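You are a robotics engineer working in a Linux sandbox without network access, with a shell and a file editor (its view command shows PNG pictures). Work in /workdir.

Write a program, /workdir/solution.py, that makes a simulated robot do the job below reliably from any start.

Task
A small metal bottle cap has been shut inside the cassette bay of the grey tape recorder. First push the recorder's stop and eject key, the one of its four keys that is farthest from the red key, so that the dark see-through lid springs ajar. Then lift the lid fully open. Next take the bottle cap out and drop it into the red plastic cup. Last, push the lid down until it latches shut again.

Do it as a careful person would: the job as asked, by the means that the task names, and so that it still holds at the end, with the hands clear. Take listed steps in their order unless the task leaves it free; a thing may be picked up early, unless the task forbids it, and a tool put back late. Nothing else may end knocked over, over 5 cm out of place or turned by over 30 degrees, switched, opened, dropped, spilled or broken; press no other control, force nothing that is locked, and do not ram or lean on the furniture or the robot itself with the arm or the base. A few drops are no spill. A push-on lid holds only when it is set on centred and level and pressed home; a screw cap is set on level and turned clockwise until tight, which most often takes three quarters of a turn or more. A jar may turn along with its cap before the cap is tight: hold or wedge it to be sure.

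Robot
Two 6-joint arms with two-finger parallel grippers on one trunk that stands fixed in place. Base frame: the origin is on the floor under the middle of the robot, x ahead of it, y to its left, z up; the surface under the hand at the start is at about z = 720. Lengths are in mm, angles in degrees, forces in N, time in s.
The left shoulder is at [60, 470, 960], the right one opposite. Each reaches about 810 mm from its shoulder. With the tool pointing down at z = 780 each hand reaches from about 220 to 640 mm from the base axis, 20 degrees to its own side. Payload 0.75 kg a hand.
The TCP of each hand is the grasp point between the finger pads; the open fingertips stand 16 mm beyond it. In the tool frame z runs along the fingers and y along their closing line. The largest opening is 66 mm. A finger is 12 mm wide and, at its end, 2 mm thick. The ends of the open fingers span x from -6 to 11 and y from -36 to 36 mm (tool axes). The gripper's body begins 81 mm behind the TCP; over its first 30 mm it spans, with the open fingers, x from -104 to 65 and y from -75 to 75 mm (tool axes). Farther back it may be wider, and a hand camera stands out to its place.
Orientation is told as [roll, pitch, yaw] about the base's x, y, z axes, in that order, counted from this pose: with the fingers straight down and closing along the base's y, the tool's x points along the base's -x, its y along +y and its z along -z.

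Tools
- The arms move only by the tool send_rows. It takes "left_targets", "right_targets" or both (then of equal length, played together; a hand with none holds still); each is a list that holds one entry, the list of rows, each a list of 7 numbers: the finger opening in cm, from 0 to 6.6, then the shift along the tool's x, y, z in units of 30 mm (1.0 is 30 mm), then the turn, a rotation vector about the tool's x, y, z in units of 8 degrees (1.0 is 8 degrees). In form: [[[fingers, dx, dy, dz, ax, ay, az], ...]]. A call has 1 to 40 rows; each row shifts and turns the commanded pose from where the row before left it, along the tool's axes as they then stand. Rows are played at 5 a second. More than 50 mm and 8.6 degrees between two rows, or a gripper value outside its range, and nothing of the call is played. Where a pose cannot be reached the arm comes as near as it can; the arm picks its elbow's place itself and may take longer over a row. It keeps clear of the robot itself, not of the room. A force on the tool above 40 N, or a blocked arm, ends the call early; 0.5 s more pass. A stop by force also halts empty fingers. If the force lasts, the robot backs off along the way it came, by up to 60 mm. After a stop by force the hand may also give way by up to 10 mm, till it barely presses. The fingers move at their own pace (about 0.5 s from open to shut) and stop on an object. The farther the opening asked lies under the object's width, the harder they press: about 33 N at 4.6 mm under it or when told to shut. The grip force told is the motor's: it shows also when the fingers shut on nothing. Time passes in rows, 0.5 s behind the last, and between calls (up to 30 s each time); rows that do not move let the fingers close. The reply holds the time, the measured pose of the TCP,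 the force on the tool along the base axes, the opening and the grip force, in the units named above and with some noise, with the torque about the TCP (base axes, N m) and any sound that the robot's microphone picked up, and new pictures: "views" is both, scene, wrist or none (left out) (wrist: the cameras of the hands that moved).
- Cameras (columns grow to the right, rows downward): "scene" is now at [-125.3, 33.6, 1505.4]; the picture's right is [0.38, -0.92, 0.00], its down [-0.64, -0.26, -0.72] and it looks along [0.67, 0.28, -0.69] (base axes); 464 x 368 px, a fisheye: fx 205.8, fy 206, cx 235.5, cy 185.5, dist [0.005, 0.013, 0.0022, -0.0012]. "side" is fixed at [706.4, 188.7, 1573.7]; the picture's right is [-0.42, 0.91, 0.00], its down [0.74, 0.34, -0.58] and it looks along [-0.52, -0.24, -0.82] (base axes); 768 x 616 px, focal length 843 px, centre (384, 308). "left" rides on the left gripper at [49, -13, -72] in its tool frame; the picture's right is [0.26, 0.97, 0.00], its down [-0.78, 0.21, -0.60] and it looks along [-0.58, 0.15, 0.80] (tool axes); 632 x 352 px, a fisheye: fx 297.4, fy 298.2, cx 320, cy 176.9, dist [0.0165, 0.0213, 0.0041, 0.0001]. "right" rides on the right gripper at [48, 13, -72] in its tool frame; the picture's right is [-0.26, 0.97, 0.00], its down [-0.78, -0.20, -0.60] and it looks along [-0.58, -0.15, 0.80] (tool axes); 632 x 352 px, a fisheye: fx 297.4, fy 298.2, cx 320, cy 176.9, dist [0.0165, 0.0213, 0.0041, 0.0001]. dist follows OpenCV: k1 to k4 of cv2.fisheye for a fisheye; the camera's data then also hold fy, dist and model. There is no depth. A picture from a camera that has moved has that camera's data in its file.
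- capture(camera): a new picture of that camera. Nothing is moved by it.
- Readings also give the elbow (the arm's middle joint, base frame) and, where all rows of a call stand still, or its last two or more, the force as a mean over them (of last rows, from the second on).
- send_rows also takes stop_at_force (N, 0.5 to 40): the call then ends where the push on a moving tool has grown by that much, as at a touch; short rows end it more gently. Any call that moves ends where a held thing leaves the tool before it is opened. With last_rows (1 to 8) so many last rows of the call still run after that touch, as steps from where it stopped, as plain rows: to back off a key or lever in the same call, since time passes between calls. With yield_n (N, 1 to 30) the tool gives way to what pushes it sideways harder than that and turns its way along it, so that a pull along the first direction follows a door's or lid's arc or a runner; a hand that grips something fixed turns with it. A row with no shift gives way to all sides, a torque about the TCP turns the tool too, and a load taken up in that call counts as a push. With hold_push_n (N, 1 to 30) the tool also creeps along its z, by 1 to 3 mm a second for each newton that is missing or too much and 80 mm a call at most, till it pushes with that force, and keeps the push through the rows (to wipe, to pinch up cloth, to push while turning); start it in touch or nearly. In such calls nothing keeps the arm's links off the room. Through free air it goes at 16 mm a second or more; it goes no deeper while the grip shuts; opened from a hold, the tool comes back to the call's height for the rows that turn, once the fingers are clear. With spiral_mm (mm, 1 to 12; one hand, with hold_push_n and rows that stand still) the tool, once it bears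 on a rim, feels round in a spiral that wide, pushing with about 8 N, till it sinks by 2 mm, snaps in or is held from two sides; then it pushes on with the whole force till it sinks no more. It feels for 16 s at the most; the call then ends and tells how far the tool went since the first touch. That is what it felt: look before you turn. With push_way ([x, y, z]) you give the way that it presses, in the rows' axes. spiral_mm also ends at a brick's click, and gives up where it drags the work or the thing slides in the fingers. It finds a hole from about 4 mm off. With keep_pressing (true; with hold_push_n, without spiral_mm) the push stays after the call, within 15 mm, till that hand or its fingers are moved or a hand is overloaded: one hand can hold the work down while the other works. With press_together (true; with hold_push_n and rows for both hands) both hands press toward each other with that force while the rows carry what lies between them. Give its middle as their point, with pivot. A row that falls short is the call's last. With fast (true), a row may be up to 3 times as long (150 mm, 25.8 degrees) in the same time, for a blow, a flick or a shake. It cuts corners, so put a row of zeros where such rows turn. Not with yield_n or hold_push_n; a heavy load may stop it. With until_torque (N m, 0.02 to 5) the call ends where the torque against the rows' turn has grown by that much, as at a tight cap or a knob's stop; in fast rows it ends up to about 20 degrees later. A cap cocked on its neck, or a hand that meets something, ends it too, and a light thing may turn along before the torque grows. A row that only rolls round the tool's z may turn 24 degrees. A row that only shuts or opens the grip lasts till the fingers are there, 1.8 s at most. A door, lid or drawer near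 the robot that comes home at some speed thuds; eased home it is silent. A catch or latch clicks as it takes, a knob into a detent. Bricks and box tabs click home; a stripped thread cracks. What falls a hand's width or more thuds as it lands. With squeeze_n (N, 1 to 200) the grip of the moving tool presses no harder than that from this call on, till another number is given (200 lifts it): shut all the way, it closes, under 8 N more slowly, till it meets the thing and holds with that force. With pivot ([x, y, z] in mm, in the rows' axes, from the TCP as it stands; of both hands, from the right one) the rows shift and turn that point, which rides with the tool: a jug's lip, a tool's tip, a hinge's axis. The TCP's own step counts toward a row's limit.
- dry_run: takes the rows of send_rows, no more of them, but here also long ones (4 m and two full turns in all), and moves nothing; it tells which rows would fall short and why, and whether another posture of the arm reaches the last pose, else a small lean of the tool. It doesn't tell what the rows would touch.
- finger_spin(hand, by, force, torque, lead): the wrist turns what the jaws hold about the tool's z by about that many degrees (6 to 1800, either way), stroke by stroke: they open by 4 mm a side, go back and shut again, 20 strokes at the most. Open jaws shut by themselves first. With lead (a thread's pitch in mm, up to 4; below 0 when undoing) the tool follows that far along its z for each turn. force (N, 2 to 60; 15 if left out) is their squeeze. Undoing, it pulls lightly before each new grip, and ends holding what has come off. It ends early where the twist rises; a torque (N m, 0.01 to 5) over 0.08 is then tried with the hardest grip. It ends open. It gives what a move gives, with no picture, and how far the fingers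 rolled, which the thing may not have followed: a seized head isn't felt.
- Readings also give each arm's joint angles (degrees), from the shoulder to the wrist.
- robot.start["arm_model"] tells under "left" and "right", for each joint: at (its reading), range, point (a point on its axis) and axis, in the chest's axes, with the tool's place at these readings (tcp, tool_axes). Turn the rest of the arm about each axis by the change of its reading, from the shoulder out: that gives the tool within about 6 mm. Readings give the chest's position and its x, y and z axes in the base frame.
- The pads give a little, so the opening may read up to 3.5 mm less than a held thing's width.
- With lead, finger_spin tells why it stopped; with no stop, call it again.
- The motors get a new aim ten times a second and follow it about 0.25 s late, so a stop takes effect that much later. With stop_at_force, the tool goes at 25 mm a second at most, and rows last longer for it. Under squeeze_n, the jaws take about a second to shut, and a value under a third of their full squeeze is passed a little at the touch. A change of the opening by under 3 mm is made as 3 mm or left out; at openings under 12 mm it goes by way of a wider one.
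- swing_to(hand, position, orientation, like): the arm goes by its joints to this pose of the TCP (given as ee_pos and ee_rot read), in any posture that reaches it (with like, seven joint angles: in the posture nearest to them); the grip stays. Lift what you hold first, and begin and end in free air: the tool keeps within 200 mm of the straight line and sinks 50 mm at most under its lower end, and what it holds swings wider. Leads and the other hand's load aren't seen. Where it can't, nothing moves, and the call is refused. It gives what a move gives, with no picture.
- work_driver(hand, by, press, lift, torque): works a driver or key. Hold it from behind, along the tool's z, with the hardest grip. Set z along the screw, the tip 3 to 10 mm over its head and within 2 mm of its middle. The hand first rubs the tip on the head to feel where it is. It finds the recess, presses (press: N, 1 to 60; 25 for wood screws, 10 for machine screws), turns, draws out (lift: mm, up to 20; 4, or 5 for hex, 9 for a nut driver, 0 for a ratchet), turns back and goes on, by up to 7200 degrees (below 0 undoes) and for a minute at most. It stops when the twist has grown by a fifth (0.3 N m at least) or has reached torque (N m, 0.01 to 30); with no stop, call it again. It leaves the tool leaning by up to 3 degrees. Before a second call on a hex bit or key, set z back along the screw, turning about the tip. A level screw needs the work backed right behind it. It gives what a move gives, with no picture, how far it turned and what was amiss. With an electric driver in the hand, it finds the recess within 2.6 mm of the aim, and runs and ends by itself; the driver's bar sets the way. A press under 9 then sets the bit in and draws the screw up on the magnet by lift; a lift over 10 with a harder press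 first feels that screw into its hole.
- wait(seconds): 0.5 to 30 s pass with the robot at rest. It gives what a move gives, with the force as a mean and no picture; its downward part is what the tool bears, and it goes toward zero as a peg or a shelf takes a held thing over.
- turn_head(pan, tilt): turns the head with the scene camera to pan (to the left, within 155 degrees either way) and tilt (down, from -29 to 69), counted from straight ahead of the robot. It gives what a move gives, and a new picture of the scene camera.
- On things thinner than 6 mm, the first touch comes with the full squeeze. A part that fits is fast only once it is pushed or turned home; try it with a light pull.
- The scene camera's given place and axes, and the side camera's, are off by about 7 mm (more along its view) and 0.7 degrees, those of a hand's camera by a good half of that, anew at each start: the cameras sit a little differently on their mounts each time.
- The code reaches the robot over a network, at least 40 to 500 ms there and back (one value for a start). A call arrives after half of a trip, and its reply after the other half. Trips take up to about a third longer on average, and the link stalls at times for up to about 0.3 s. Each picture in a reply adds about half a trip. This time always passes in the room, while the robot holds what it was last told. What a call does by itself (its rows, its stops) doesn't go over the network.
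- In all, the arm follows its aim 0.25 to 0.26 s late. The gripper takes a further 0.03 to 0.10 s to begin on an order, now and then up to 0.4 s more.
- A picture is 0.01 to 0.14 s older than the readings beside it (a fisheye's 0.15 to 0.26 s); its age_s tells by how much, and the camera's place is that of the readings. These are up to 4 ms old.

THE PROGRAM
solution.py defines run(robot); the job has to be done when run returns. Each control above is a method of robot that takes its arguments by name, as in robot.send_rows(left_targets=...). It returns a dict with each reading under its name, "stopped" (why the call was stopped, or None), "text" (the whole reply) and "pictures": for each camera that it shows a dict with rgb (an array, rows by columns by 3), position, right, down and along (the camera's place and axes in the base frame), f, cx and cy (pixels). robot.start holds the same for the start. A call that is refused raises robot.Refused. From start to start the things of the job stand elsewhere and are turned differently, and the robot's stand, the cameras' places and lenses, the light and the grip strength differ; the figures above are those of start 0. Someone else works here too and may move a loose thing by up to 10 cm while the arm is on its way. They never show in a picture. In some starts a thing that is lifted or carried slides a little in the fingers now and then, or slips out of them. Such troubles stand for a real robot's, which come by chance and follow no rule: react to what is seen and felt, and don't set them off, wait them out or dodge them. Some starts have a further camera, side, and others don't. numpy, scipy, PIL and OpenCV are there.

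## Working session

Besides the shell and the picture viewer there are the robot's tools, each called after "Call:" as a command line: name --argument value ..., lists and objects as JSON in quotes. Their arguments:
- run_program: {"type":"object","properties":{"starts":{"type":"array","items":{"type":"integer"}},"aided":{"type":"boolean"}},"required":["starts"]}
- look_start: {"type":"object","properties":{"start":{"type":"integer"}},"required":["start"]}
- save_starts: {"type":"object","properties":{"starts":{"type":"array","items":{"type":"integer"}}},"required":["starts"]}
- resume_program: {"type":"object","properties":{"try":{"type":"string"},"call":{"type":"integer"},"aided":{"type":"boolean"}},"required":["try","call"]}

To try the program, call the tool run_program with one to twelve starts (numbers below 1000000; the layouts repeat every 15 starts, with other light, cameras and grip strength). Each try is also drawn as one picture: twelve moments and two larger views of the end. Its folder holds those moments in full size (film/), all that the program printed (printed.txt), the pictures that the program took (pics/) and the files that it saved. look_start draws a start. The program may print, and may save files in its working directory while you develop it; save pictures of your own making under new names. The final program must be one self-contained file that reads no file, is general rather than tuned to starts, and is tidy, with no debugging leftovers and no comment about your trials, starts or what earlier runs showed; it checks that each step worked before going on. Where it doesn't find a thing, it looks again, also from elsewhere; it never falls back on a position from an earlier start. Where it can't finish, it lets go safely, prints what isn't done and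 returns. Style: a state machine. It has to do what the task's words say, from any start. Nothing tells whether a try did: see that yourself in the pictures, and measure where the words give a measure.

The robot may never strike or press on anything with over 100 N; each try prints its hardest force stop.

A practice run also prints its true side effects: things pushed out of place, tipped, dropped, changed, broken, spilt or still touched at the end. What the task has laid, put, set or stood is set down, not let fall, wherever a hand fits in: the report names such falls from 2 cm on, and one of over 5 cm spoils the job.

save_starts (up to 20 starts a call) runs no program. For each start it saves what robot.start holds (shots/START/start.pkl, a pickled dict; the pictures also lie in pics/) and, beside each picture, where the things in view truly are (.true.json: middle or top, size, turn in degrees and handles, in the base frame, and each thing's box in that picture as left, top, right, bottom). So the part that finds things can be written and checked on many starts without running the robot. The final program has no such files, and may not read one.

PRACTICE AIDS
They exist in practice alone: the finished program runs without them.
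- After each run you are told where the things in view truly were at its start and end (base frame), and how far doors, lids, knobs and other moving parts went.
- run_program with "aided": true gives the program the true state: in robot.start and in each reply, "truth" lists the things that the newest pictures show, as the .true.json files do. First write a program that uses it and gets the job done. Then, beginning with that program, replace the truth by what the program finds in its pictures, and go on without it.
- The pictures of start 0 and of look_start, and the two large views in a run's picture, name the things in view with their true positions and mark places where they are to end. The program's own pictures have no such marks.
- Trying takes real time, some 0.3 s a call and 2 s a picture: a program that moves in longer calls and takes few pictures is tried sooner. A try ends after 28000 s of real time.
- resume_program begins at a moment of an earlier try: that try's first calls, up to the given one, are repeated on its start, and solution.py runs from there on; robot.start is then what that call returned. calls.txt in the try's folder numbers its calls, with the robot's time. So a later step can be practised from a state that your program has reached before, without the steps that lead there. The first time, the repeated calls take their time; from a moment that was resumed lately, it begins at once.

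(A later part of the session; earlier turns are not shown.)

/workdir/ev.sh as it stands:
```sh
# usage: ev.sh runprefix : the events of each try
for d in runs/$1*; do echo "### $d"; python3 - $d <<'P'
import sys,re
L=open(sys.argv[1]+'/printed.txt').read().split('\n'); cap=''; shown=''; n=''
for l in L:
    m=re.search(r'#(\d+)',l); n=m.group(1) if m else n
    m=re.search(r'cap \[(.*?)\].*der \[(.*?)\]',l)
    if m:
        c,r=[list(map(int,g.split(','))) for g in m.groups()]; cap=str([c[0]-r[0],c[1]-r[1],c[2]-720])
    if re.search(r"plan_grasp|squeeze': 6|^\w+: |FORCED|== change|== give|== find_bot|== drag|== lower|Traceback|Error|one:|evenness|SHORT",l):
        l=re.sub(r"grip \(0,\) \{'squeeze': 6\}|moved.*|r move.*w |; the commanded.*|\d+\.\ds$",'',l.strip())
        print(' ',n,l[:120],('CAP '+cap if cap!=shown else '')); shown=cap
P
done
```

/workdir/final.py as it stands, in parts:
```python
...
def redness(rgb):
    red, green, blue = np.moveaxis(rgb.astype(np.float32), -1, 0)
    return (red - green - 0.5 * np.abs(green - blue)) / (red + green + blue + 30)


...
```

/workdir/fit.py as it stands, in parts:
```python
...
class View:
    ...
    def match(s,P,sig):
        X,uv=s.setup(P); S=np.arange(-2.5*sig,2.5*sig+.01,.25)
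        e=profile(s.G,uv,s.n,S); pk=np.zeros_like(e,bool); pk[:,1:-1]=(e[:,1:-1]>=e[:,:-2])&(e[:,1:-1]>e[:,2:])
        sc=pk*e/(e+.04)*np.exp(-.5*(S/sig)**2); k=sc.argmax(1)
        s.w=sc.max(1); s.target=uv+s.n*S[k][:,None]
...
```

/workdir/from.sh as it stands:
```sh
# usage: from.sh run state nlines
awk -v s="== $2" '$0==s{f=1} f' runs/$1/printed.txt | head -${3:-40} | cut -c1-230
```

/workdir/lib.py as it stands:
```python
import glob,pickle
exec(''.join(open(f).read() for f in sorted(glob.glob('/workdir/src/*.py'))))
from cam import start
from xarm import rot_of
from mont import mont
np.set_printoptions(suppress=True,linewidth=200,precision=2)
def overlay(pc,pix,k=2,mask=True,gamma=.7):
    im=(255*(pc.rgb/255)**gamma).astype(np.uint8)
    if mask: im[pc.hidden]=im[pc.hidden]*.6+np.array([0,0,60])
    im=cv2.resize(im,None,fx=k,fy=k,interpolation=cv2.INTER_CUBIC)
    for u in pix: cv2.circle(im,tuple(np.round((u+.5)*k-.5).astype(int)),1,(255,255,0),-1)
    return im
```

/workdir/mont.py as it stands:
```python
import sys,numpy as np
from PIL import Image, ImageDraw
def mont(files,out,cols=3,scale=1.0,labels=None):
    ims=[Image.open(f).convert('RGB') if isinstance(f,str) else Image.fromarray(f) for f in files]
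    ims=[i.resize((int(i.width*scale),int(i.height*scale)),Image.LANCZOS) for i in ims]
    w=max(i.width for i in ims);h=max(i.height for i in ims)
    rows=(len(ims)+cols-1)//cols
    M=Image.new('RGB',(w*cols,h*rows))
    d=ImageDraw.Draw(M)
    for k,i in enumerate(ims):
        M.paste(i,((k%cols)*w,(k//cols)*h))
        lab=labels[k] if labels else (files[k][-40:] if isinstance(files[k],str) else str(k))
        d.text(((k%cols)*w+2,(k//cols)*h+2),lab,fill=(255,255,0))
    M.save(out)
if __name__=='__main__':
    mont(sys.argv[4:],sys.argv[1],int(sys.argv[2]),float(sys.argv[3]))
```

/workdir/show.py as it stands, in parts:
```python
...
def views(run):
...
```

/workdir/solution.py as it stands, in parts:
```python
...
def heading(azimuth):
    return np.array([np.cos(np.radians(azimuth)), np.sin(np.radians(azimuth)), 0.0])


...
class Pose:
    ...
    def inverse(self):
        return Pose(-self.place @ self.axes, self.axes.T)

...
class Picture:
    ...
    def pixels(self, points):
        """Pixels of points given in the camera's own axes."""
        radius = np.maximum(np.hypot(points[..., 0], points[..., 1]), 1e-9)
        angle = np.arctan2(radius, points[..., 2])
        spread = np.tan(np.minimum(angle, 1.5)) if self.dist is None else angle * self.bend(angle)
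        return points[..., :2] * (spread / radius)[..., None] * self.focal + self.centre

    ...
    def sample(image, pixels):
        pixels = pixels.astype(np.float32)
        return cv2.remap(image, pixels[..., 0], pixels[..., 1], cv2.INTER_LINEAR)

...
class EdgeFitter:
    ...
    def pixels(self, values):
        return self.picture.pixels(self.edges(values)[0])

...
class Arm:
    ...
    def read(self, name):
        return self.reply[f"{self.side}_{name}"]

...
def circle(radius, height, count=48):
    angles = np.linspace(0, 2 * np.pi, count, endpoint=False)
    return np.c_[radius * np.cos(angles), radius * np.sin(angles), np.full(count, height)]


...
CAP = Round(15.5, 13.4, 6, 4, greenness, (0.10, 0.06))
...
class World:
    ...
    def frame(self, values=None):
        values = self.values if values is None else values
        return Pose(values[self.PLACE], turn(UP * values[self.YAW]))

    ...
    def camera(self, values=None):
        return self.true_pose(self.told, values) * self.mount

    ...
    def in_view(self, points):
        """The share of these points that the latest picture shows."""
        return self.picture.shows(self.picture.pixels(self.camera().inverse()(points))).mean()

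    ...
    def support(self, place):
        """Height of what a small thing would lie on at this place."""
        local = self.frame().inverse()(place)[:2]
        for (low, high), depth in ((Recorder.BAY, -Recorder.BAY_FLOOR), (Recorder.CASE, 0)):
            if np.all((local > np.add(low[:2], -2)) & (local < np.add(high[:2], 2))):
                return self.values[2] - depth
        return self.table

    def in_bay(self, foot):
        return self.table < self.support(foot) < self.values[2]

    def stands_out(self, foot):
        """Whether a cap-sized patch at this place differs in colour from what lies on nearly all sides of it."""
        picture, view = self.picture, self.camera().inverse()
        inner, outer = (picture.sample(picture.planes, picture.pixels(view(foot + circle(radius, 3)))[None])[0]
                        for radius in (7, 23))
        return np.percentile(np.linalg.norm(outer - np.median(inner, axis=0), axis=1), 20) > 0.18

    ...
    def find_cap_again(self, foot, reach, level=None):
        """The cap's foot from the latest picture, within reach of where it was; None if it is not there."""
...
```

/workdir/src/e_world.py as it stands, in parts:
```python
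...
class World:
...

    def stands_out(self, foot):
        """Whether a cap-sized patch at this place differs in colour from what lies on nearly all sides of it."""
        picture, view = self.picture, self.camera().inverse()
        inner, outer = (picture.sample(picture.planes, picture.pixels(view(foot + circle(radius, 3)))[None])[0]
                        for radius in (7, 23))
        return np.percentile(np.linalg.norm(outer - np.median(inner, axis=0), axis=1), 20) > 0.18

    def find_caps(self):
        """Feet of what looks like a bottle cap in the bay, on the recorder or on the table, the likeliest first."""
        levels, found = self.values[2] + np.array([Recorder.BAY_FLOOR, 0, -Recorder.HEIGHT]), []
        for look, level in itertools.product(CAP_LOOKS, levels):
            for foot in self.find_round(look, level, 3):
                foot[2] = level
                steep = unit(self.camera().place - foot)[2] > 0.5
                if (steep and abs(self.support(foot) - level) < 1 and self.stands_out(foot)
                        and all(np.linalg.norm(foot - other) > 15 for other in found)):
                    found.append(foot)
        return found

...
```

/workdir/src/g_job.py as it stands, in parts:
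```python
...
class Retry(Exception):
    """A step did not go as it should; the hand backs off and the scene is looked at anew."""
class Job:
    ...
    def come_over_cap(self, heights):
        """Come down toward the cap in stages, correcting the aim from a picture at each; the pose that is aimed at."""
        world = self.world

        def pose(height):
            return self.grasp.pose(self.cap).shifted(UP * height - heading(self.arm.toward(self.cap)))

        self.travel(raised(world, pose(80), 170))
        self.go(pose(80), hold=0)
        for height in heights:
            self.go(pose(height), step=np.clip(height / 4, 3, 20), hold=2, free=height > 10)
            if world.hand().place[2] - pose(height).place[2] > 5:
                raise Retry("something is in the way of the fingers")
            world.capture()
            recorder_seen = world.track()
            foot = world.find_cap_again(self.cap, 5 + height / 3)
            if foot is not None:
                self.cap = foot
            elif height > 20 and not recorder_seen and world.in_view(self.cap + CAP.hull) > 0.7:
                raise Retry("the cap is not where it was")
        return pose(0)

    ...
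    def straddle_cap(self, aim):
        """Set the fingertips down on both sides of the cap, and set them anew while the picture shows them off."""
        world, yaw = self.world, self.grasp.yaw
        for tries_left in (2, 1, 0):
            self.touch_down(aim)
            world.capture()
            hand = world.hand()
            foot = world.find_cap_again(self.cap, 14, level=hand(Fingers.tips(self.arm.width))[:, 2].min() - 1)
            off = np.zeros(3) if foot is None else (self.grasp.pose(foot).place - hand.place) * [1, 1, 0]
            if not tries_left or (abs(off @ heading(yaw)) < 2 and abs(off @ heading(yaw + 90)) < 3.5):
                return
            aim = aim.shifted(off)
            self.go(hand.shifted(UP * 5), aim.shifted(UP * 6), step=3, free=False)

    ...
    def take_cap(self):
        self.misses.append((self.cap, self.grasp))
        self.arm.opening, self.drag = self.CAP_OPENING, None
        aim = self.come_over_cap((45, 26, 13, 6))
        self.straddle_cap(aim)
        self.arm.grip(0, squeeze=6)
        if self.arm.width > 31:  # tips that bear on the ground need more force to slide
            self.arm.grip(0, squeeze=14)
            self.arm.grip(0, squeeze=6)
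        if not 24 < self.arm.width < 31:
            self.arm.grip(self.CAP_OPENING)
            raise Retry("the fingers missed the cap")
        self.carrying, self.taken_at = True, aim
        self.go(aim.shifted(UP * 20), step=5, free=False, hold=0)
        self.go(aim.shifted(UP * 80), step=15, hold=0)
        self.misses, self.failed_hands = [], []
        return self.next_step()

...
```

View /workdir/runs/025_start20/film.png

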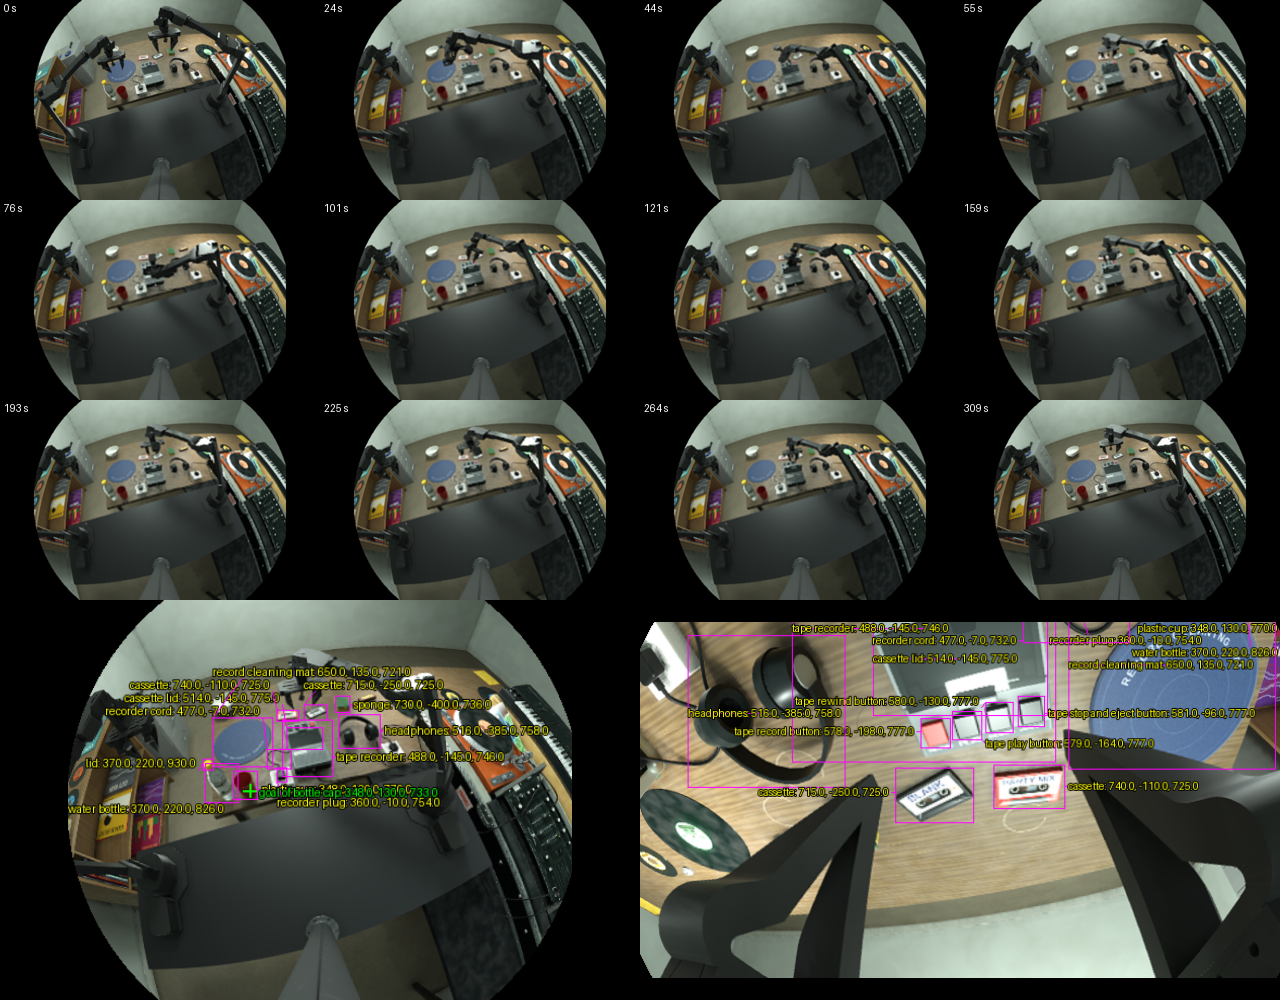

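```bash
cd /workdir && cat > cups.py <<'P'
# usage: cups.py runprefix : the last look into the cup of each try
from lib import *
import sys,os
from PIL import Image
ims=[];lab=[]
for d in sorted(glob.glob('runs/%s*'%sys.argv[1]),key=lambda d:int(d.split('start')[1])):
    fs=sorted(f for f in glob.glob(d+'/pics/*.png') if not os.path.basename(f).startswith('000'))
    best=None
    import json
    for f in fs[::-1]:
        j=json.load(open(f[:-4]+'.json'))
        if j['position'][1]>-20 and j['position'][0]<460 and 940<j['position'][2]<1030:
            im=np.array(Image.open(f).convert('RGB')); m=np.uint8(redness(cv2.GaussianBlur(im,(0,0),1.5))>0.14)
            n,l,st,c=cv2.connectedComponentsWithStats(m)
            if n<2: continue
            k=1+st[1:,4].argmax()
            if st[k,4]>3000: best=(f,im,c[k]); break
    if not best: print(d,'none'); continue
    f,im,c=best; im=np.pad(im,((90,90),(90,90),(0,0))); x,y=np.int32(c)+90
    ims.append(cv2.resize((255*(im[y-85:y+85,x-85:x+85]/255)**.7).astype(np.uint8),None,fx=1.6,fy=1.6,interpolation=cv2.INTER_CUBIC)); lab.append(d[5:]+' '+os.path.basename(f)[:3]+' of '+os.path.basename(fs[-1])[:3])
mont(ims,'v/a.png',6,labels=lab)
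P
python3 cups.py 025
```

```text
(no output)
```

View /workdir/v/a.png

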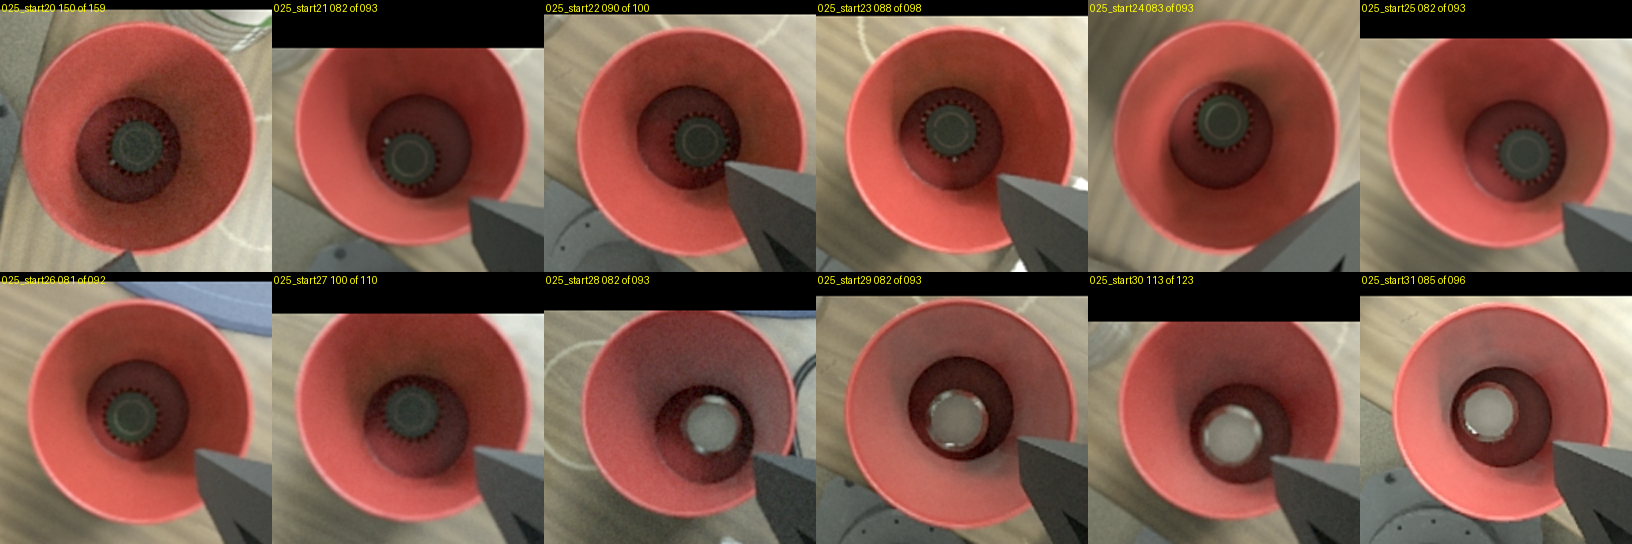

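```bash
cd /workdir && ls runs/025_start20/pics/*.png | sed 's/.*\///' | tr '\n' ' '; python3 mont.py v/a.png 4 0.7 $(ls runs/025_start20/pics/*.png | tail -n +22 | head -24)
```

```text
000_left.png 000_right.png 000_scene.png 000_side.png 005_right.png 007_right.png 010_right.png 013_right.png 016_right.png 018_right.png 022_right.png 025_right.png 030_right.png 034_right.png 037_right.png 039_right.png 049_right.png 052_right.png 057_right.png 060_right.png 062_right.png 065_right.png 067_right.png 077_right.png 079_right.png 082_right.png 087_right.png 089_right.png 092_right.png 094_right.png 096_right.png 108_right.png 111_right.png 113_right.png 116_right.png 121_right.png 123_right.png 125_right.png 127_right.png 130_right.png 133_right.png 136_right.png 142_right.png 144_right.png 150_right.png 152_right.png 159_right.png 
```

View /workdir/v/a.png

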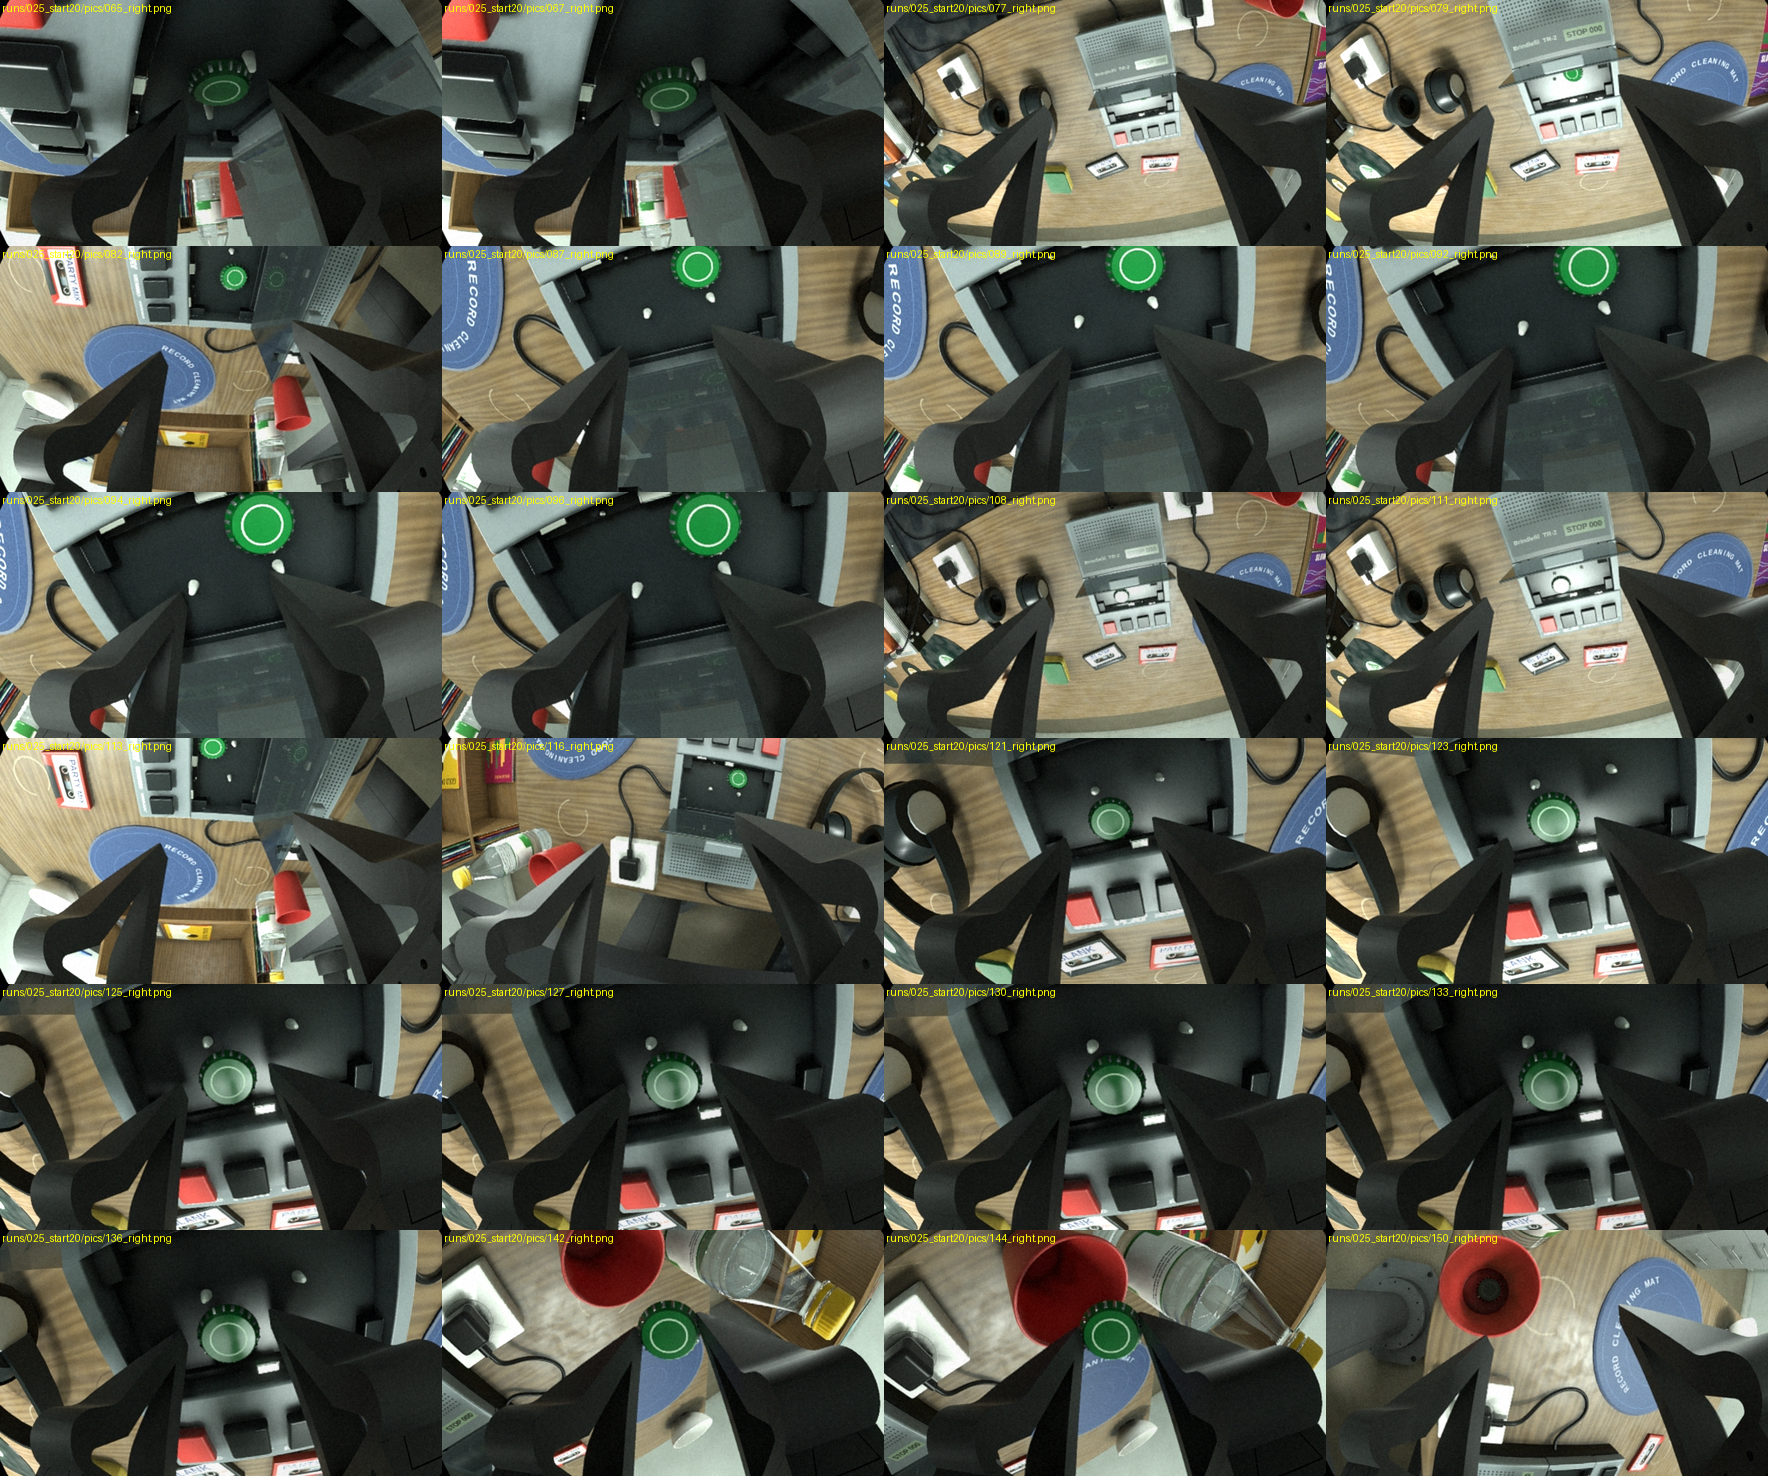

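```bash
cd /workdir && cp solution.py final_v1.py && python3 - <<'P'
def edit(p,*pairs):
    s=open(p).read()
    for a,b in pairs:
        assert s.count(a)==1,(a,s.count(a)); s=s.replace(a,b)
    open(p,'w').write(s)
edit('src/g_job.py',("""            elif height > 20 and not recorder_seen and world.in_view(self.cap + CAP.hull) > 0.7:
                raise Retry("the cap is not where it was")
""","""            elif world.in_view(self.cap + CAP.hull) > 0.7:
                if not world.stands_out(self.cap) or (height > 20 and not recorder_seen):
                    raise Retry("the cap is not where it was")
"""),
('''        """Set the fingertips down on both sides of the cap, and set them anew while the picture shows them off."""
''','''        """Set the fingertips down beside the cap, anew while the picture shows them off; whether it shows the cap."""
'''),
("""abs(off @ heading(yaw + 90)) < 3.5):
                return
""","""abs(off @ heading(yaw + 90)) < 3.5):
                return foot is not None
"""),
("""        self.straddle_cap(aim)
""","""        cap_seen = self.straddle_cap(aim)
"""),
("if self.arm.width > 31:  # tips","if cap_seen and self.arm.width > 31:  # tips"))
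P
cat > t50.py <<'P'
# stands_out at the estimated cap place in every approach picture
from show import *
import re
np.set_printoptions(suppress=True,precision=1,linewidth=200)
def contrast(W,foot):
    picture, view = W.picture, W.camera().inverse()
    inner, outer = (picture.sample(picture.planes, picture.pixels(view(foot + circle(radius, 3)))[None])[0] for radius in (7, 23))
    return np.percentile(np.linalg.norm(outer - np.median(inner, axis=0), axis=1), 20)
on=[];off=[]
for d in sorted(glob.glob('runs/02[0-4]*')):
    st={};cur=None
    for l in open(d+'/printed.txt'):
        if l.startswith('=='): cur=l.split()[1]
        m=re.match(r'\s+#(\d+) look',l)
        if m: st[int(m.group(1))]=cur
    for e,W in views(d[5:]):
        if st.get(e['n']) not in('take_cap','drag_cap') or 'fit' not in e or not e['fit']['ok']: continue
        T={t['name']:t for t in e['r'].get('truth') or []}
        if 'bottle cap' not in T or 'tape recorder' not in T: continue
        W.values=e['fit']['values']; loc=np.array(T['bottle cap']['centre'])-T['tape recorder']['centre']
        foot=W.frame()([loc[0],loc[1],0]); foot[2]=W.support(foot)
        if W.in_view(foot+CAP.hull)<.7: continue
        on.append((contrast(W,foot),d[5:],e['n'],W.find_cap_again(foot,12) is not None))
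        if W.in_bay(foot):
            for o in ([0,35,0],[0,-35,0]):
                f=foot+o
                if W.in_bay(f) and W.in_view(f+CAP.hull)>.7: off.append(contrast(W,f))
print(len(on),[(round(float(a),2),b,c,d) for a,b,c,d in sorted(on)[:12]]); print('not found',[(round(float(a),2),b,c) for a,b,c,d in on if not d]); print(len(off),np.percentile(off,[50,75,90,97,100])*100)
P
python3 t50.py
```

```text
173 [(0.1, '023_start6', 161, False), (0.18, '021_start12', 189, True), (0.18, '021_start5', 155, False), (0.19, '021_start5', 157, False), (0.2, '021_start8', 192, True), (0.2, '021_start5', 153, True), (0.21, '023_start6', 137, True), (0.22, '021_start5', 151, True), (0.23, '023_start6', 223, True), (0.24, '021_start8', 134, True), (0.25, '023_start6', 141, True), (0.26, '023_start6', 139, True)]
not found [(0.99, '021_start12', 158), (0.18, '021_start5', 155), (0.19, '021_start5', 157), (0.1, '023_start6', 161), (0.31, '023_start6', 194), (0.34, '023_start6', 196), (0.27, '023_start6', 198)]
101 [ 5.1  8.6 10.4 12.9 14.6]
```

```bash
cd /workdir && python3 - <<'P'
def edit(p,*pairs):
    s=open(p).read()
    for a,b in pairs:
        assert s.count(a)==1,(a,s.count(a)); s=s.replace(a,b)
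    open(p,'w').write(s)
edit('src/g_job.py',("if not world.stands_out(self.cap) or (height","if world.contrast(self.cap) < 0.12 or (height"))
edit('src/e_world.py',('''    def stands_out(self, foot):
        """Whether a cap-sized patch at this place differs in colour from what lies on nearly all sides of it."""
''','''    def contrast(self, foot):
        """How much a cap-sized patch at this place differs in colour from what lies on nearly all sides of it."""
'''),("axis=1), 20) > 0.18","axis=1), 20)"),("self.stands_out(foot)","self.contrast(foot) > 0.18"))
P
grep -n stands_out src/*; sh build.sh dev
```

```text
(no output)
```

Call:
run_program --starts '[20,30,27,22]' --aided true

```text
start 20: the program ran to its end; ended at 170 s after 75 calls; force stops 0; side effects: none; picture: runs/026_start20/film.png
truly, at the start (base frame, mm): tape stop and eject button middle [582.0, -79.0, 777.0], slid to -0.0 (shut 0.0, open 4.0); cassette lid middle [516.0, -130.0, 775.0], turned to -0.0 degrees (shut 0.0, open 100.0); plastic cup middle [348.0, 132.0, 770.0], turned 79.0 degrees; lid middle [370.0, 220.0, 930.0], turned 90.0 degrees; water bottle middle [370.0, 220.0, 826.0], turned 90.0 degrees; recorder plug middle [360.0, -10.0, 754.0], turned 90.0 degrees; recorder cord middle [476.0, 2.0, 733.0]; tape recorder middle [490.0, -130.0, 746.0], turned 90.0 degrees; tape rewind button middle [582.0, -113.0, 777.0], slid to -0.0 (shut 0.0, open 4.0); tape play button middle [582.0, -147.0, 777.0], slid to -0.0 (shut 0.0, open 4.0); tape record button middle [582.0, -181.0, 777.0], slid to -0.0 (shut 0.0, open 4.0); record cleaning mat middle [650.0, 135.0, 721.0], turned 90.0 degrees; headphones middle [516.0, -385.0, 758.0], turned -90.0 degrees
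truly, at the end (base frame, mm): tape stop and eject button middle [582.0, -79.0, 777.0], slid to -0.0 (shut 0.0, open 4.0); cassette lid middle [517.0, -130.0, 775.0], turned to -0.0 degrees (shut 0.0, open 100.0); plastic cup middle [348.0, 132.0, 770.0], turned 79.0 degrees; lid middle [370.0, 220.0, 930.0], turned 90.0 degrees; tape rewind button middle [582.0, -113.0, 777.0], slid to -0.0 (shut 0.0, open 4.0); tape play button middle [582.0, -147.0, 777.0], slid to -0.0 (shut 0.0, open 4.0); tape record button middle [582.0, -181.0, 777.0], slid to -0.0 (shut 0.0, open 4.0); tape recorder middle [490.0, -130.0, 746.0], turned 90.0 degrees; recorder plug middle [360.0, -10.0, 754.0], turned 90.0 degrees; recorder cord middle [476.0, 2.0, 733.0]; water bottle middle [370.0, 220.0, 826.0], turned 90.0 degrees; headphones middle [516.0, -385.0, 758.0], turned -90.0 degrees; cassette middle [740.0, -110.0, 725.0], turned 81.0 degrees; cassette middle [715.0, -250.0, 725.0], turned 107.0 degrees; record cleaning mat middle [650.0, 135.0, 721.0], turned 90.0 degrees; sponge middle [730.0, -400.0, 736.0]
truly, parts that move: tape stop and eject button slides from 0 (shut) to 4 (open) mm: -0 at the start, -0 to 4 on the way, -0 at the end; cassette lid turns from 0 (shut) to 100 (open) degrees: -0 at the start, -0 to 100 on the way, -0 at the end; tape rewind button slides from 0 (shut) to 4 (open) mm: -0 at the start, -0 to -0 on the way, -0 at the end; tape play button slides from 0 (shut) to 4 (open) mm: -0 at the start, -0 to -0 on the way, -0 at the end; tape record button slides from 0 (shut) to 4 (open) mm: -0 at the start, -0 to -0 on the way, -0 at the end
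                                                                                                                                                                                                                                                                                                                                                                                                                                                                                                                                                                                                                                                                                                                                                                                                                                                                                                                                                                                                                                                                                                                                                                                                                                                                                                                                                                                                                                                                                                                                                                                                                                                                                                                                                                                                                                                                                                                                                                                                                                                                                                                                                                                                                                                                                                                                                                                                                                                                            
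change_hands find_recorder find_cup press_key open_lid find_cap plan_pick take_cap drop_cap check_cup close_lid finish

start 30: the program ran to its end; ended at 185 s after 83 calls; force stops 0; side effects: none; picture: runs/026_start30/film.png
truly, at the start (base frame, mm): tape stop and eject button middle [532.0, -79.0, 777.0], slid to -0.0 (shut 0.0, open 4.0); cassette lid middle [466.0, -130.0, 775.0], turned to -0.0 degrees (shut 0.0, open 100.0); plastic cup middle [311.0, 112.0, 770.0], turned 136.0 degrees; lid middle [320.0, 220.0, 930.0], turned 90.0 degrees; recorder plug middle [310.0, -10.0, 754.0], turned 90.0 degrees; water bottle middle [320.0, 220.0, 826.0], turned 90.0 degrees; tape recorder middle [440.0, -130.0, 746.0], turned 90.0 degrees; tape record button middle [532.0, -181.0, 777.0], slid to -0.0 (shut 0.0, open 4.0); tape play button middle [532.0, -147.0, 777.0], slid to -0.0 (shut 0.0, open 4.0); tape rewind button middle [532.0, -113.0, 777.0], slid to -0.0 (shut 0.0, open 4.0); recorder cord middle [426.0, 2.0, 733.0]; headphones middle [466.0, -385.0, 758.0], turned -90.0 degrees; flight case plug middle [310.0, -500.0, 754.0], turned 90.0 degrees
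truly, at the end (base frame, mm): tape stop and eject button middle [530.0, -78.0, 777.0], slid to -0.0 (shut 0.0, open 4.0); cassette lid middle [465.0, -130.0, 775.0], turned to -0.0 degrees (shut 0.0, open 100.0); plastic cup middle [311.0, 112.0, 770.0], turned 136.0 degrees; lid middle [320.0, 220.0, 930.0], turned 90.0 degrees; tape rewind button middle [530.0, -112.0, 777.0], slid to -0.0 (shut 0.0, open 4.0); tape play button middle [530.0, -146.0, 777.0], slid to -0.0 (shut 0.0, open 4.0); tape record button middle [530.0, -180.0, 777.0], slid to -0.0 (shut 0.0, open 4.0); tape recorder middle [438.0, -130.0, 746.0], turned 90.0 degrees; recorder plug middle [310.0, -10.0, 754.0], turned 90.0 degrees; recorder cord middle [425.0, 2.0, 733.0]; water bottle middle [320.0, 220.0, 826.0], turned 90.0 degrees; headphones middle [466.0, -385.0, 758.0], turned -90.0 degrees; cassette middle [690.0, -110.0, 725.0], turned 81.0 degrees; cassette middle [665.0, -250.0, 725.0], turned 107.0 degrees; record cleaning mat middle [600.0, 135.0, 721.0], turned 90.0 degrees; sponge middle [680.0, -400.0, 736.0]
truly, parts that move: tape stop and eject button slides from 0 (shut) to 4 (open) mm: -0 at the start, -0 to 3.8 on the way, -0 at the end; cassette lid turns from 0 (shut) to 100 (open) degrees: -0 at the start, -0 to 100 on the way, -0 at the end; tape record button slides from 0 (shut) to 4 (open) mm: -0 at the start, -0 to -0 on the way, -0 at the end; tape play button slides from 0 (shut) to 4 (open) mm: -0 at the start, -0 to -0 on the way, -0 at the end; tape rewind button slides from 0 (shut) to 4 (open) mm: -0 at the start, -0 to -0 on the way, -0 at the end
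                                                                                                                                                                                                                                                                                                                                                                                                                                                                                                                                                                                                                                                                                                                                                                                                                                                                                                                                                                                                                                                                                                                                                                                                                                                                                                                                                                                                                                                                                                                                                                                                                                                                                                                                                                                                                                                                                                                                                                                                                                                                                                                                                                                                                                                                                                                                                                                                                                                                            
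change_hands find_recorder find_cup press_key open_lid find_cap plan_pick take_cap drop_cap check_cup close_lid finish

start 27: the program ran to its end; ended at 353 s after 137 calls; force stops 0; side effects: none; picture: runs/026_start27/film.png
truly, at the start (base frame, mm): tape stop and eject button middle [582.0, -129.0, 777.0], slid to -0.0 (shut 0.0, open 4.0); cassette lid middle [516.0, -180.0, 775.0], turned to -0.0 degrees (shut 0.0, open 100.0); plastic cup middle [421.0, 73.0, 770.0], turned -133.0 degrees; lid middle [370.0, 170.0, 930.0], turned 90.0 degrees; water bottle middle [370.0, 170.0, 826.0], turned 90.0 degrees; recorder plug middle [360.0, -60.0, 754.0], turned 90.0 degrees; recorder cord middle [476.0, -48.0, 733.0]; headphones middle [516.0, -435.0, 758.0], turned -90.0 degrees; tape recorder middle [490.0, -180.0, 746.0], turned 90.0 degrees; tape record button middle [582.0, -231.0, 777.0], slid to -0.0 (shut 0.0, open 4.0); tape rewind button middle [582.0, -163.0, 777.0], slid to -0.0 (shut 0.0, open 4.0); flight case plug middle [360.0, -550.0, 754.0], turned 90.0 degrees; tape play button middle [582.0, -197.0, 777.0], slid to -0.0 (shut 0.0, open 4.0)
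truly, at the end (base frame, mm): tape stop and eject button middle [582.0, -129.0, 777.0], slid to -0.0 (shut 0.0, open 4.0); cassette lid middle [516.0, -180.0, 775.0], turned to -0.0 degrees (shut 0.0, open 100.0); bottle cap middle [415.0, 70.0, 727.0], turned 146.0 degrees; plastic cup middle [421.0, 73.0, 770.0], turned -133.0 degrees; tape play button middle [582.0, -197.0, 777.0], slid to -0.0 (shut 0.0, open 4.0); tape rewind button middle [582.0, -163.0, 777.0], slid to -0.0 (shut 0.0, open 4.0); tape record button middle [582.0, -231.0, 777.0], slid to -0.0 (shut 0.0, open 4.0); tape recorder middle [490.0, -180.0, 746.0], turned 90.0 degrees; lid middle [370.0, 170.0, 930.0], turned 90.0 degrees; recorder plug middle [360.0, -60.0, 754.0], turned 90.0 degrees; recorder cord middle [476.0, -48.0, 733.0]; headphones middle [516.0, -435.0, 758.0], turned -90.0 degrees; water bottle middle [370.0, 170.0, 826.0], turned 90.0 degrees; cassette middle [740.0, -160.0, 725.0], turned 81.0 degrees; cassette middle [715.0, -300.0, 725.0], turned 107.0 degrees; record cleaning mat middle [650.0, 85.0, 721.0], turned 90.0 degrees
truly, parts that move: tape stop and eject button slides from 0 (shut) to 4 (open) mm: -0 at the start, -0 to 3.5 on the way, -0 at the end; cassette lid turns from 0 (shut) to 100 (open) degrees: -0 at the start, -0 to 100 on the way, -0 at the end; tape record button slides from 0 (shut) to 4 (open) mm: -0 at the start, -0 to -0 on the way, -0 at the end; tape rewind button slides from 0 (shut) to 4 (open) mm: -0 at the start, -0 to -0 on the way, -0 at the end; tape play button slides from 0 (shut) to 4 (open) mm: -0 at the start, -0 to -0 on the way, -0 at the end
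                                                                                                                                                                                                                                                                                                                                                                                                                                                                                                                                                                                                                                                                                                                                                                                                                                                                                                                                                                                                                                                                                                                                                                                                                                                                                                                                                                                                                                                                                                                                                                                                                                                                                                                                                                                                                                                                                                                                                                                                                                                                                                                                                                                                                                                                                                             
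change_hands find_recorder find_cup press_key open_lid open_lid find_cap plan_pick take_cap drop_cap back_off find_recorder find_cap plan_pick change_hands find_cap plan_pick find_bottle find_cap plan_pick take_cap drop_cap check_cup change_hands find_recorder close_lid finish

start 22: the program ran to its end; ended at 244 s after 85 calls; force stops 0; side effects: beaker was pushed out of place; picture: runs/026_start22/film.png
truly, at the start (base frame, mm): tape stop and eject button middle [532.0, -129.0, 777.0], slid to -0.0 (shut 0.0, open 4.0); cassette lid middle [466.0, -180.0, 775.0], turned to -0.0 degrees (shut 0.0, open 100.0); plastic cup middle [299.0, 54.0, 770.0], turned 1.0 degrees; lid middle [320.0, 170.0, 930.0], turned 90.0 degrees; water bottle middle [320.0, 170.0, 826.0], turned 90.0 degrees; recorder plug middle [310.0, -60.0, 754.0], turned 90.0 degrees; tape recorder middle [440.0, -180.0, 746.0], turned 90.0 degrees; tape record button middle [532.0, -231.0, 777.0], slid to -0.0 (shut 0.0, open 4.0); tape play button middle [532.0, -197.0, 777.0], slid to -0.0 (shut 0.0, open 4.0); recorder cord middle [426.0, -48.0, 733.0]; tape rewind button middle [532.0, -163.0, 777.0], slid to -0.0 (shut 0.0, open 4.0); headphones middle [466.0, -435.0, 758.0], turned -90.0 degrees; flight case plug middle [310.0, -550.0, 754.0], turned 90.0 degrees
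truly, at the end (base frame, mm): tape stop and eject button middle [532.0, -129.0, 777.0], slid to -0.0 (shut 0.0, open 4.0); cassette lid middle [466.0, -180.0, 775.0], turned to -0.0 degrees (shut 0.0, open 100.0); plastic cup middle [361.0, 82.0, 770.0], turned 4.0 degrees; tape play button middle [532.0, -197.0, 777.0], slid to -0.0 (shut 0.0, open 4.0); tape rewind button middle [532.0, -163.0, 777.0], slid to -0.0 (shut 0.0, open 4.0); tape record button middle [532.0, -231.0, 777.0], slid to -0.0 (shut 0.0, open 4.0); tape recorder middle [440.0, -180.0, 746.0], turned 90.0 degrees; lid middle [320.0, 170.0, 930.0], turned 90.0 degrees; recorder plug middle [310.0, -60.0, 754.0], turned 90.0 degrees; recorder cord middle [425.0, -48.0, 733.0]; headphones middle [466.0, -435.0, 758.0], turned -90.0 degrees; water bottle middle [320.0, 170.0, 826.0], turned 90.0 degrees; cassette middle [690.0, -160.0, 725.0], turned 81.0 degrees; cassette middle [665.0, -300.0, 725.0], turned 107.0 degrees; record cleaning mat middle [600.0, 85.0, 721.0], turned 90.0 degrees; sponge middle [680.0, -450.0, 736.0]
truly, parts that move: tape stop and eject button slides from 0 (shut) to 4 (open) mm: -0 at the start, -0 to 4 on the way, -0 at the end; cassette lid turns from 0 (shut) to 100 (open) degrees: -0 at the start, -0 to 100 on the way, -0 at the end; tape record button slides from 0 (shut) to 4 (open) mm: -0 at the start, -0 to -0 on the way, -0 at the end; tape play button slides from 0 (shut) to 4 (open) mm: -0 at the start, -0 to -0 on the way, -0 at the end; tape rewind button slides from 0 (shut) to 4 (open) mm: -0 at the start, -0 to -0 on the way, -0 at the end
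                                                                                                                                                                                                                                                                                                                                                                                                                                                                                                                                                                                                                                                                                                                                                                                                                                                                                                                                                                                                                                                                                                                                                                                                                                                                                                                                                                                                                                                                                                                                                                                                                                                                                                                                                                                                                                                                                                                                                                                                                                                                                                                                                                                                                                                                                                                                                                                                                                                      
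change_hands find_recorder find_cup press_key open_lid find_cap plan_pick take_cap drop_cap back_off find_recorder find_cap close_lid finish
```

```bash
cd /workdir && sh from.sh 026_start22 drop_cap 45; sh ev.sh 026_start27; awk '/== find_cup/{f=1} f' runs/026_start22/printed.txt | head -8 | cut -c1-200
```

```text
== drop_cap
  plan_release [291.8  49.5 719.6] [307.1 166.  719.6] lean 30 turned 102 1.2s
  #60 t159 r move [282.5  43.2 903.8] err [ 0.1  0.8 -1.5] w 29.0   
  #61 look  LID 100.0 cap [294, 46, 892] cup [299, 54, 770] der [440, -180, 746]
  #62 t162 r move [292.6  48.  868.9] err [-1.1 -1.5  0.4] w 18.0 thud stopped in row 6 (right hand): the held thing left the tool; the commanded pose is now the measured one SHORT
drop_cap: the cap has left the fingers
== back_off
  #63 grip (30,) {} w 30.0 F 0.0 moved [-0.4 -0.7 -0.5] 
  #64 t166 r move [291.1  45.8 980.1] err [-2.2 -2.2  9.4] w 30.0   
== find_recorder
  #66 t174 r move [ 374.  -129.  1026.3] err [ 2.3  0.6 -2.2] w 66.0   
  #67 look  LID 100.0 cup [361, 82, 770] der [440, -180, 746]
     fit True [ 446.1 -178.2  771.1    0.7  100.1   -0.8    1.3    0.9   -0.4    0.1   -1.5] n 540 q 0.67
  #68 t180 r move [ 377.1 -190.4  976.2] err [0.7 1.  0.6] w 66.0   
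  #69 look  LID 100.0 cup [361, 82, 770] der [440, -180, 746]
     fit True [ 445.8 -178.4  771.1    0.3  100.8   -0.1    0.7    0.7   -0.3    0.1   -2.3] n 460 q 0.66
== find_cap
  #70 t190 r move [ 466.8 -208.1  915.8] err [ 2.1 -0.5 -3. ] w 66.0   
  #71 look  LID 100.0 cup [361, 82, 770] der [440, -180, 746]
     fit True [ 445.7 -178.2  771.     0.4  100.7    4.7   -2.3    1.4   -0.3    0.2   -2.4] n 292 q 0.69
  caps
  plan_view [297.5  45.5 719. ] (350, 130) lean 30 turned -162 eye [  0.   0. 350.] 0.7s
  #73 t204 r move [293.8  44.3 980.3] err [ 0.1 -0.3  1.9] w 66.0   
  #74 look  LID 100.0 cap [366, 79, 727] cup [361, 82, 770] der [440, -180, 746]
     fit True [ 445.7 -178.2  771.     0.4  100.6    2.5    1.2   -0.2    0.2    1.    -1.9] n 172 q 0.68
  caps
  plan_view [301.8  54.3 719. ] (250, 55) lean 30 turned -162 eye [  0.   0. 250.] 0.7s
  #75 t210 r move [300.3  49.6 881.9] err [-1.4 -2.2 -0.3] w 66.0   
  #76 look  LID 100.0 cap [366, 79, 727] cup [361, 82, 770] der [440, -180, 746]
     fit True [ 445.7 -178.2  771.     0.4  100.5    3.     1.     0.6    0.3    1.3   -1.8] n 57 q 0.68
  cup evenness -0.02 [362.7  82.4 719. ]
== close_lid
  #77 t217 r move [ 372.8 -189.7  976.4] err [ 0.6 -0.2 -0.9] w 66.0   
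  #78 look  LID 100.0 cup [361, 82, 770] der [440, -180, 746]
     fit True [ 445.7 -178.1  771.     0.5  100.3    1.    -0.1    1.    -0.1    0.3   -2. ] n 472 q 0.67
  #79 t226 r move [ 369.9 -178.7  842.6] err [-1.   0.7  0.2] w 12.0   
  #80 t232 r move [ 486.2 -177.6  805.4] err [-1.4 -0.7 -2. ] w 0.0   
  #81 t234 r move [ 490.  -177.5  791.7] err [-0.5 -0.3  1. ] w 0.0 click  
  #82 t237 r move [ 490.  -177.5  847.7] err [ 0.3 -0.7 -0.2] w 0.0   
  #83 t240 r move [ 432.  -178.1  915.7] err [-1.9  0.1 -1.2] w 65.8   
  #84 look  LID -0.0 cup [361, 82, 770] der [440, -180, 746]
     fit True [ 445.7 -178.2  771.     0.4   -0.7    0.6    1.4   -0.1    0.     0.2   -2. ] n 327 q 0.68
== finish
  #85 t244 r move [ 430.1 -178.   979.1] err [-1.9 -1.   0.3] w 65.8   
Done: the cap is in the cup and the lid is latched.
### runs/026_start27
   == change_hands 
  53 plan_grasp r [ 18.6  -0.6 -18. ] lid 99 (30, 130, 0.8)  CAP [18, 0, 37]
  66 #66  w 29.1 F 6.8  
  69 #69 t159 the measured one SHORT 
  69 drop_cap: the cap has left the fingers 
  80 == change_hands CAP [13, 299, 5]
  90 == find_bottle 
  96 plan_grasp l [ 15.7 297.8 -52. ] lid 99 (15, -125, 6.0)  
  109 #109  w 28.7 F 7.3  CAP [12, 299, 5]
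  120 cup evenness -0.03 [416.5  78.3 717.9] CAP [-75, 250, 7]
  120 == change_hands 
  137 Done: the cap is in the cup and the lid is latched. 
== find_cup
  plan_view [390.   80.  719.6] (430, 170) lean 30 turned -162 eye [-22.1 -36.9 430. ] 0.3s
  #9 t28 r move [ 367.2   41.3 1060.5] err [-0.2  1.4 -1.7] w 66.0   
  #10 look  LID -0.0 cup [299, 54, 770] der [440, -180, 746]
     fit True [ 442.9 -176.9  771.6    3.7   -0.6   -1.9    0.1    6.7    0.5    2.8    1.1] n 229 q 0.73
== press_key
  #11 t35 r move [ 401.9 -171.1  930.6] err [-0.3 -1.   0.8] w 66.0   
  #12 look  LID -0.0 cup [299, 54, 770] der [440, -180, 746]
```

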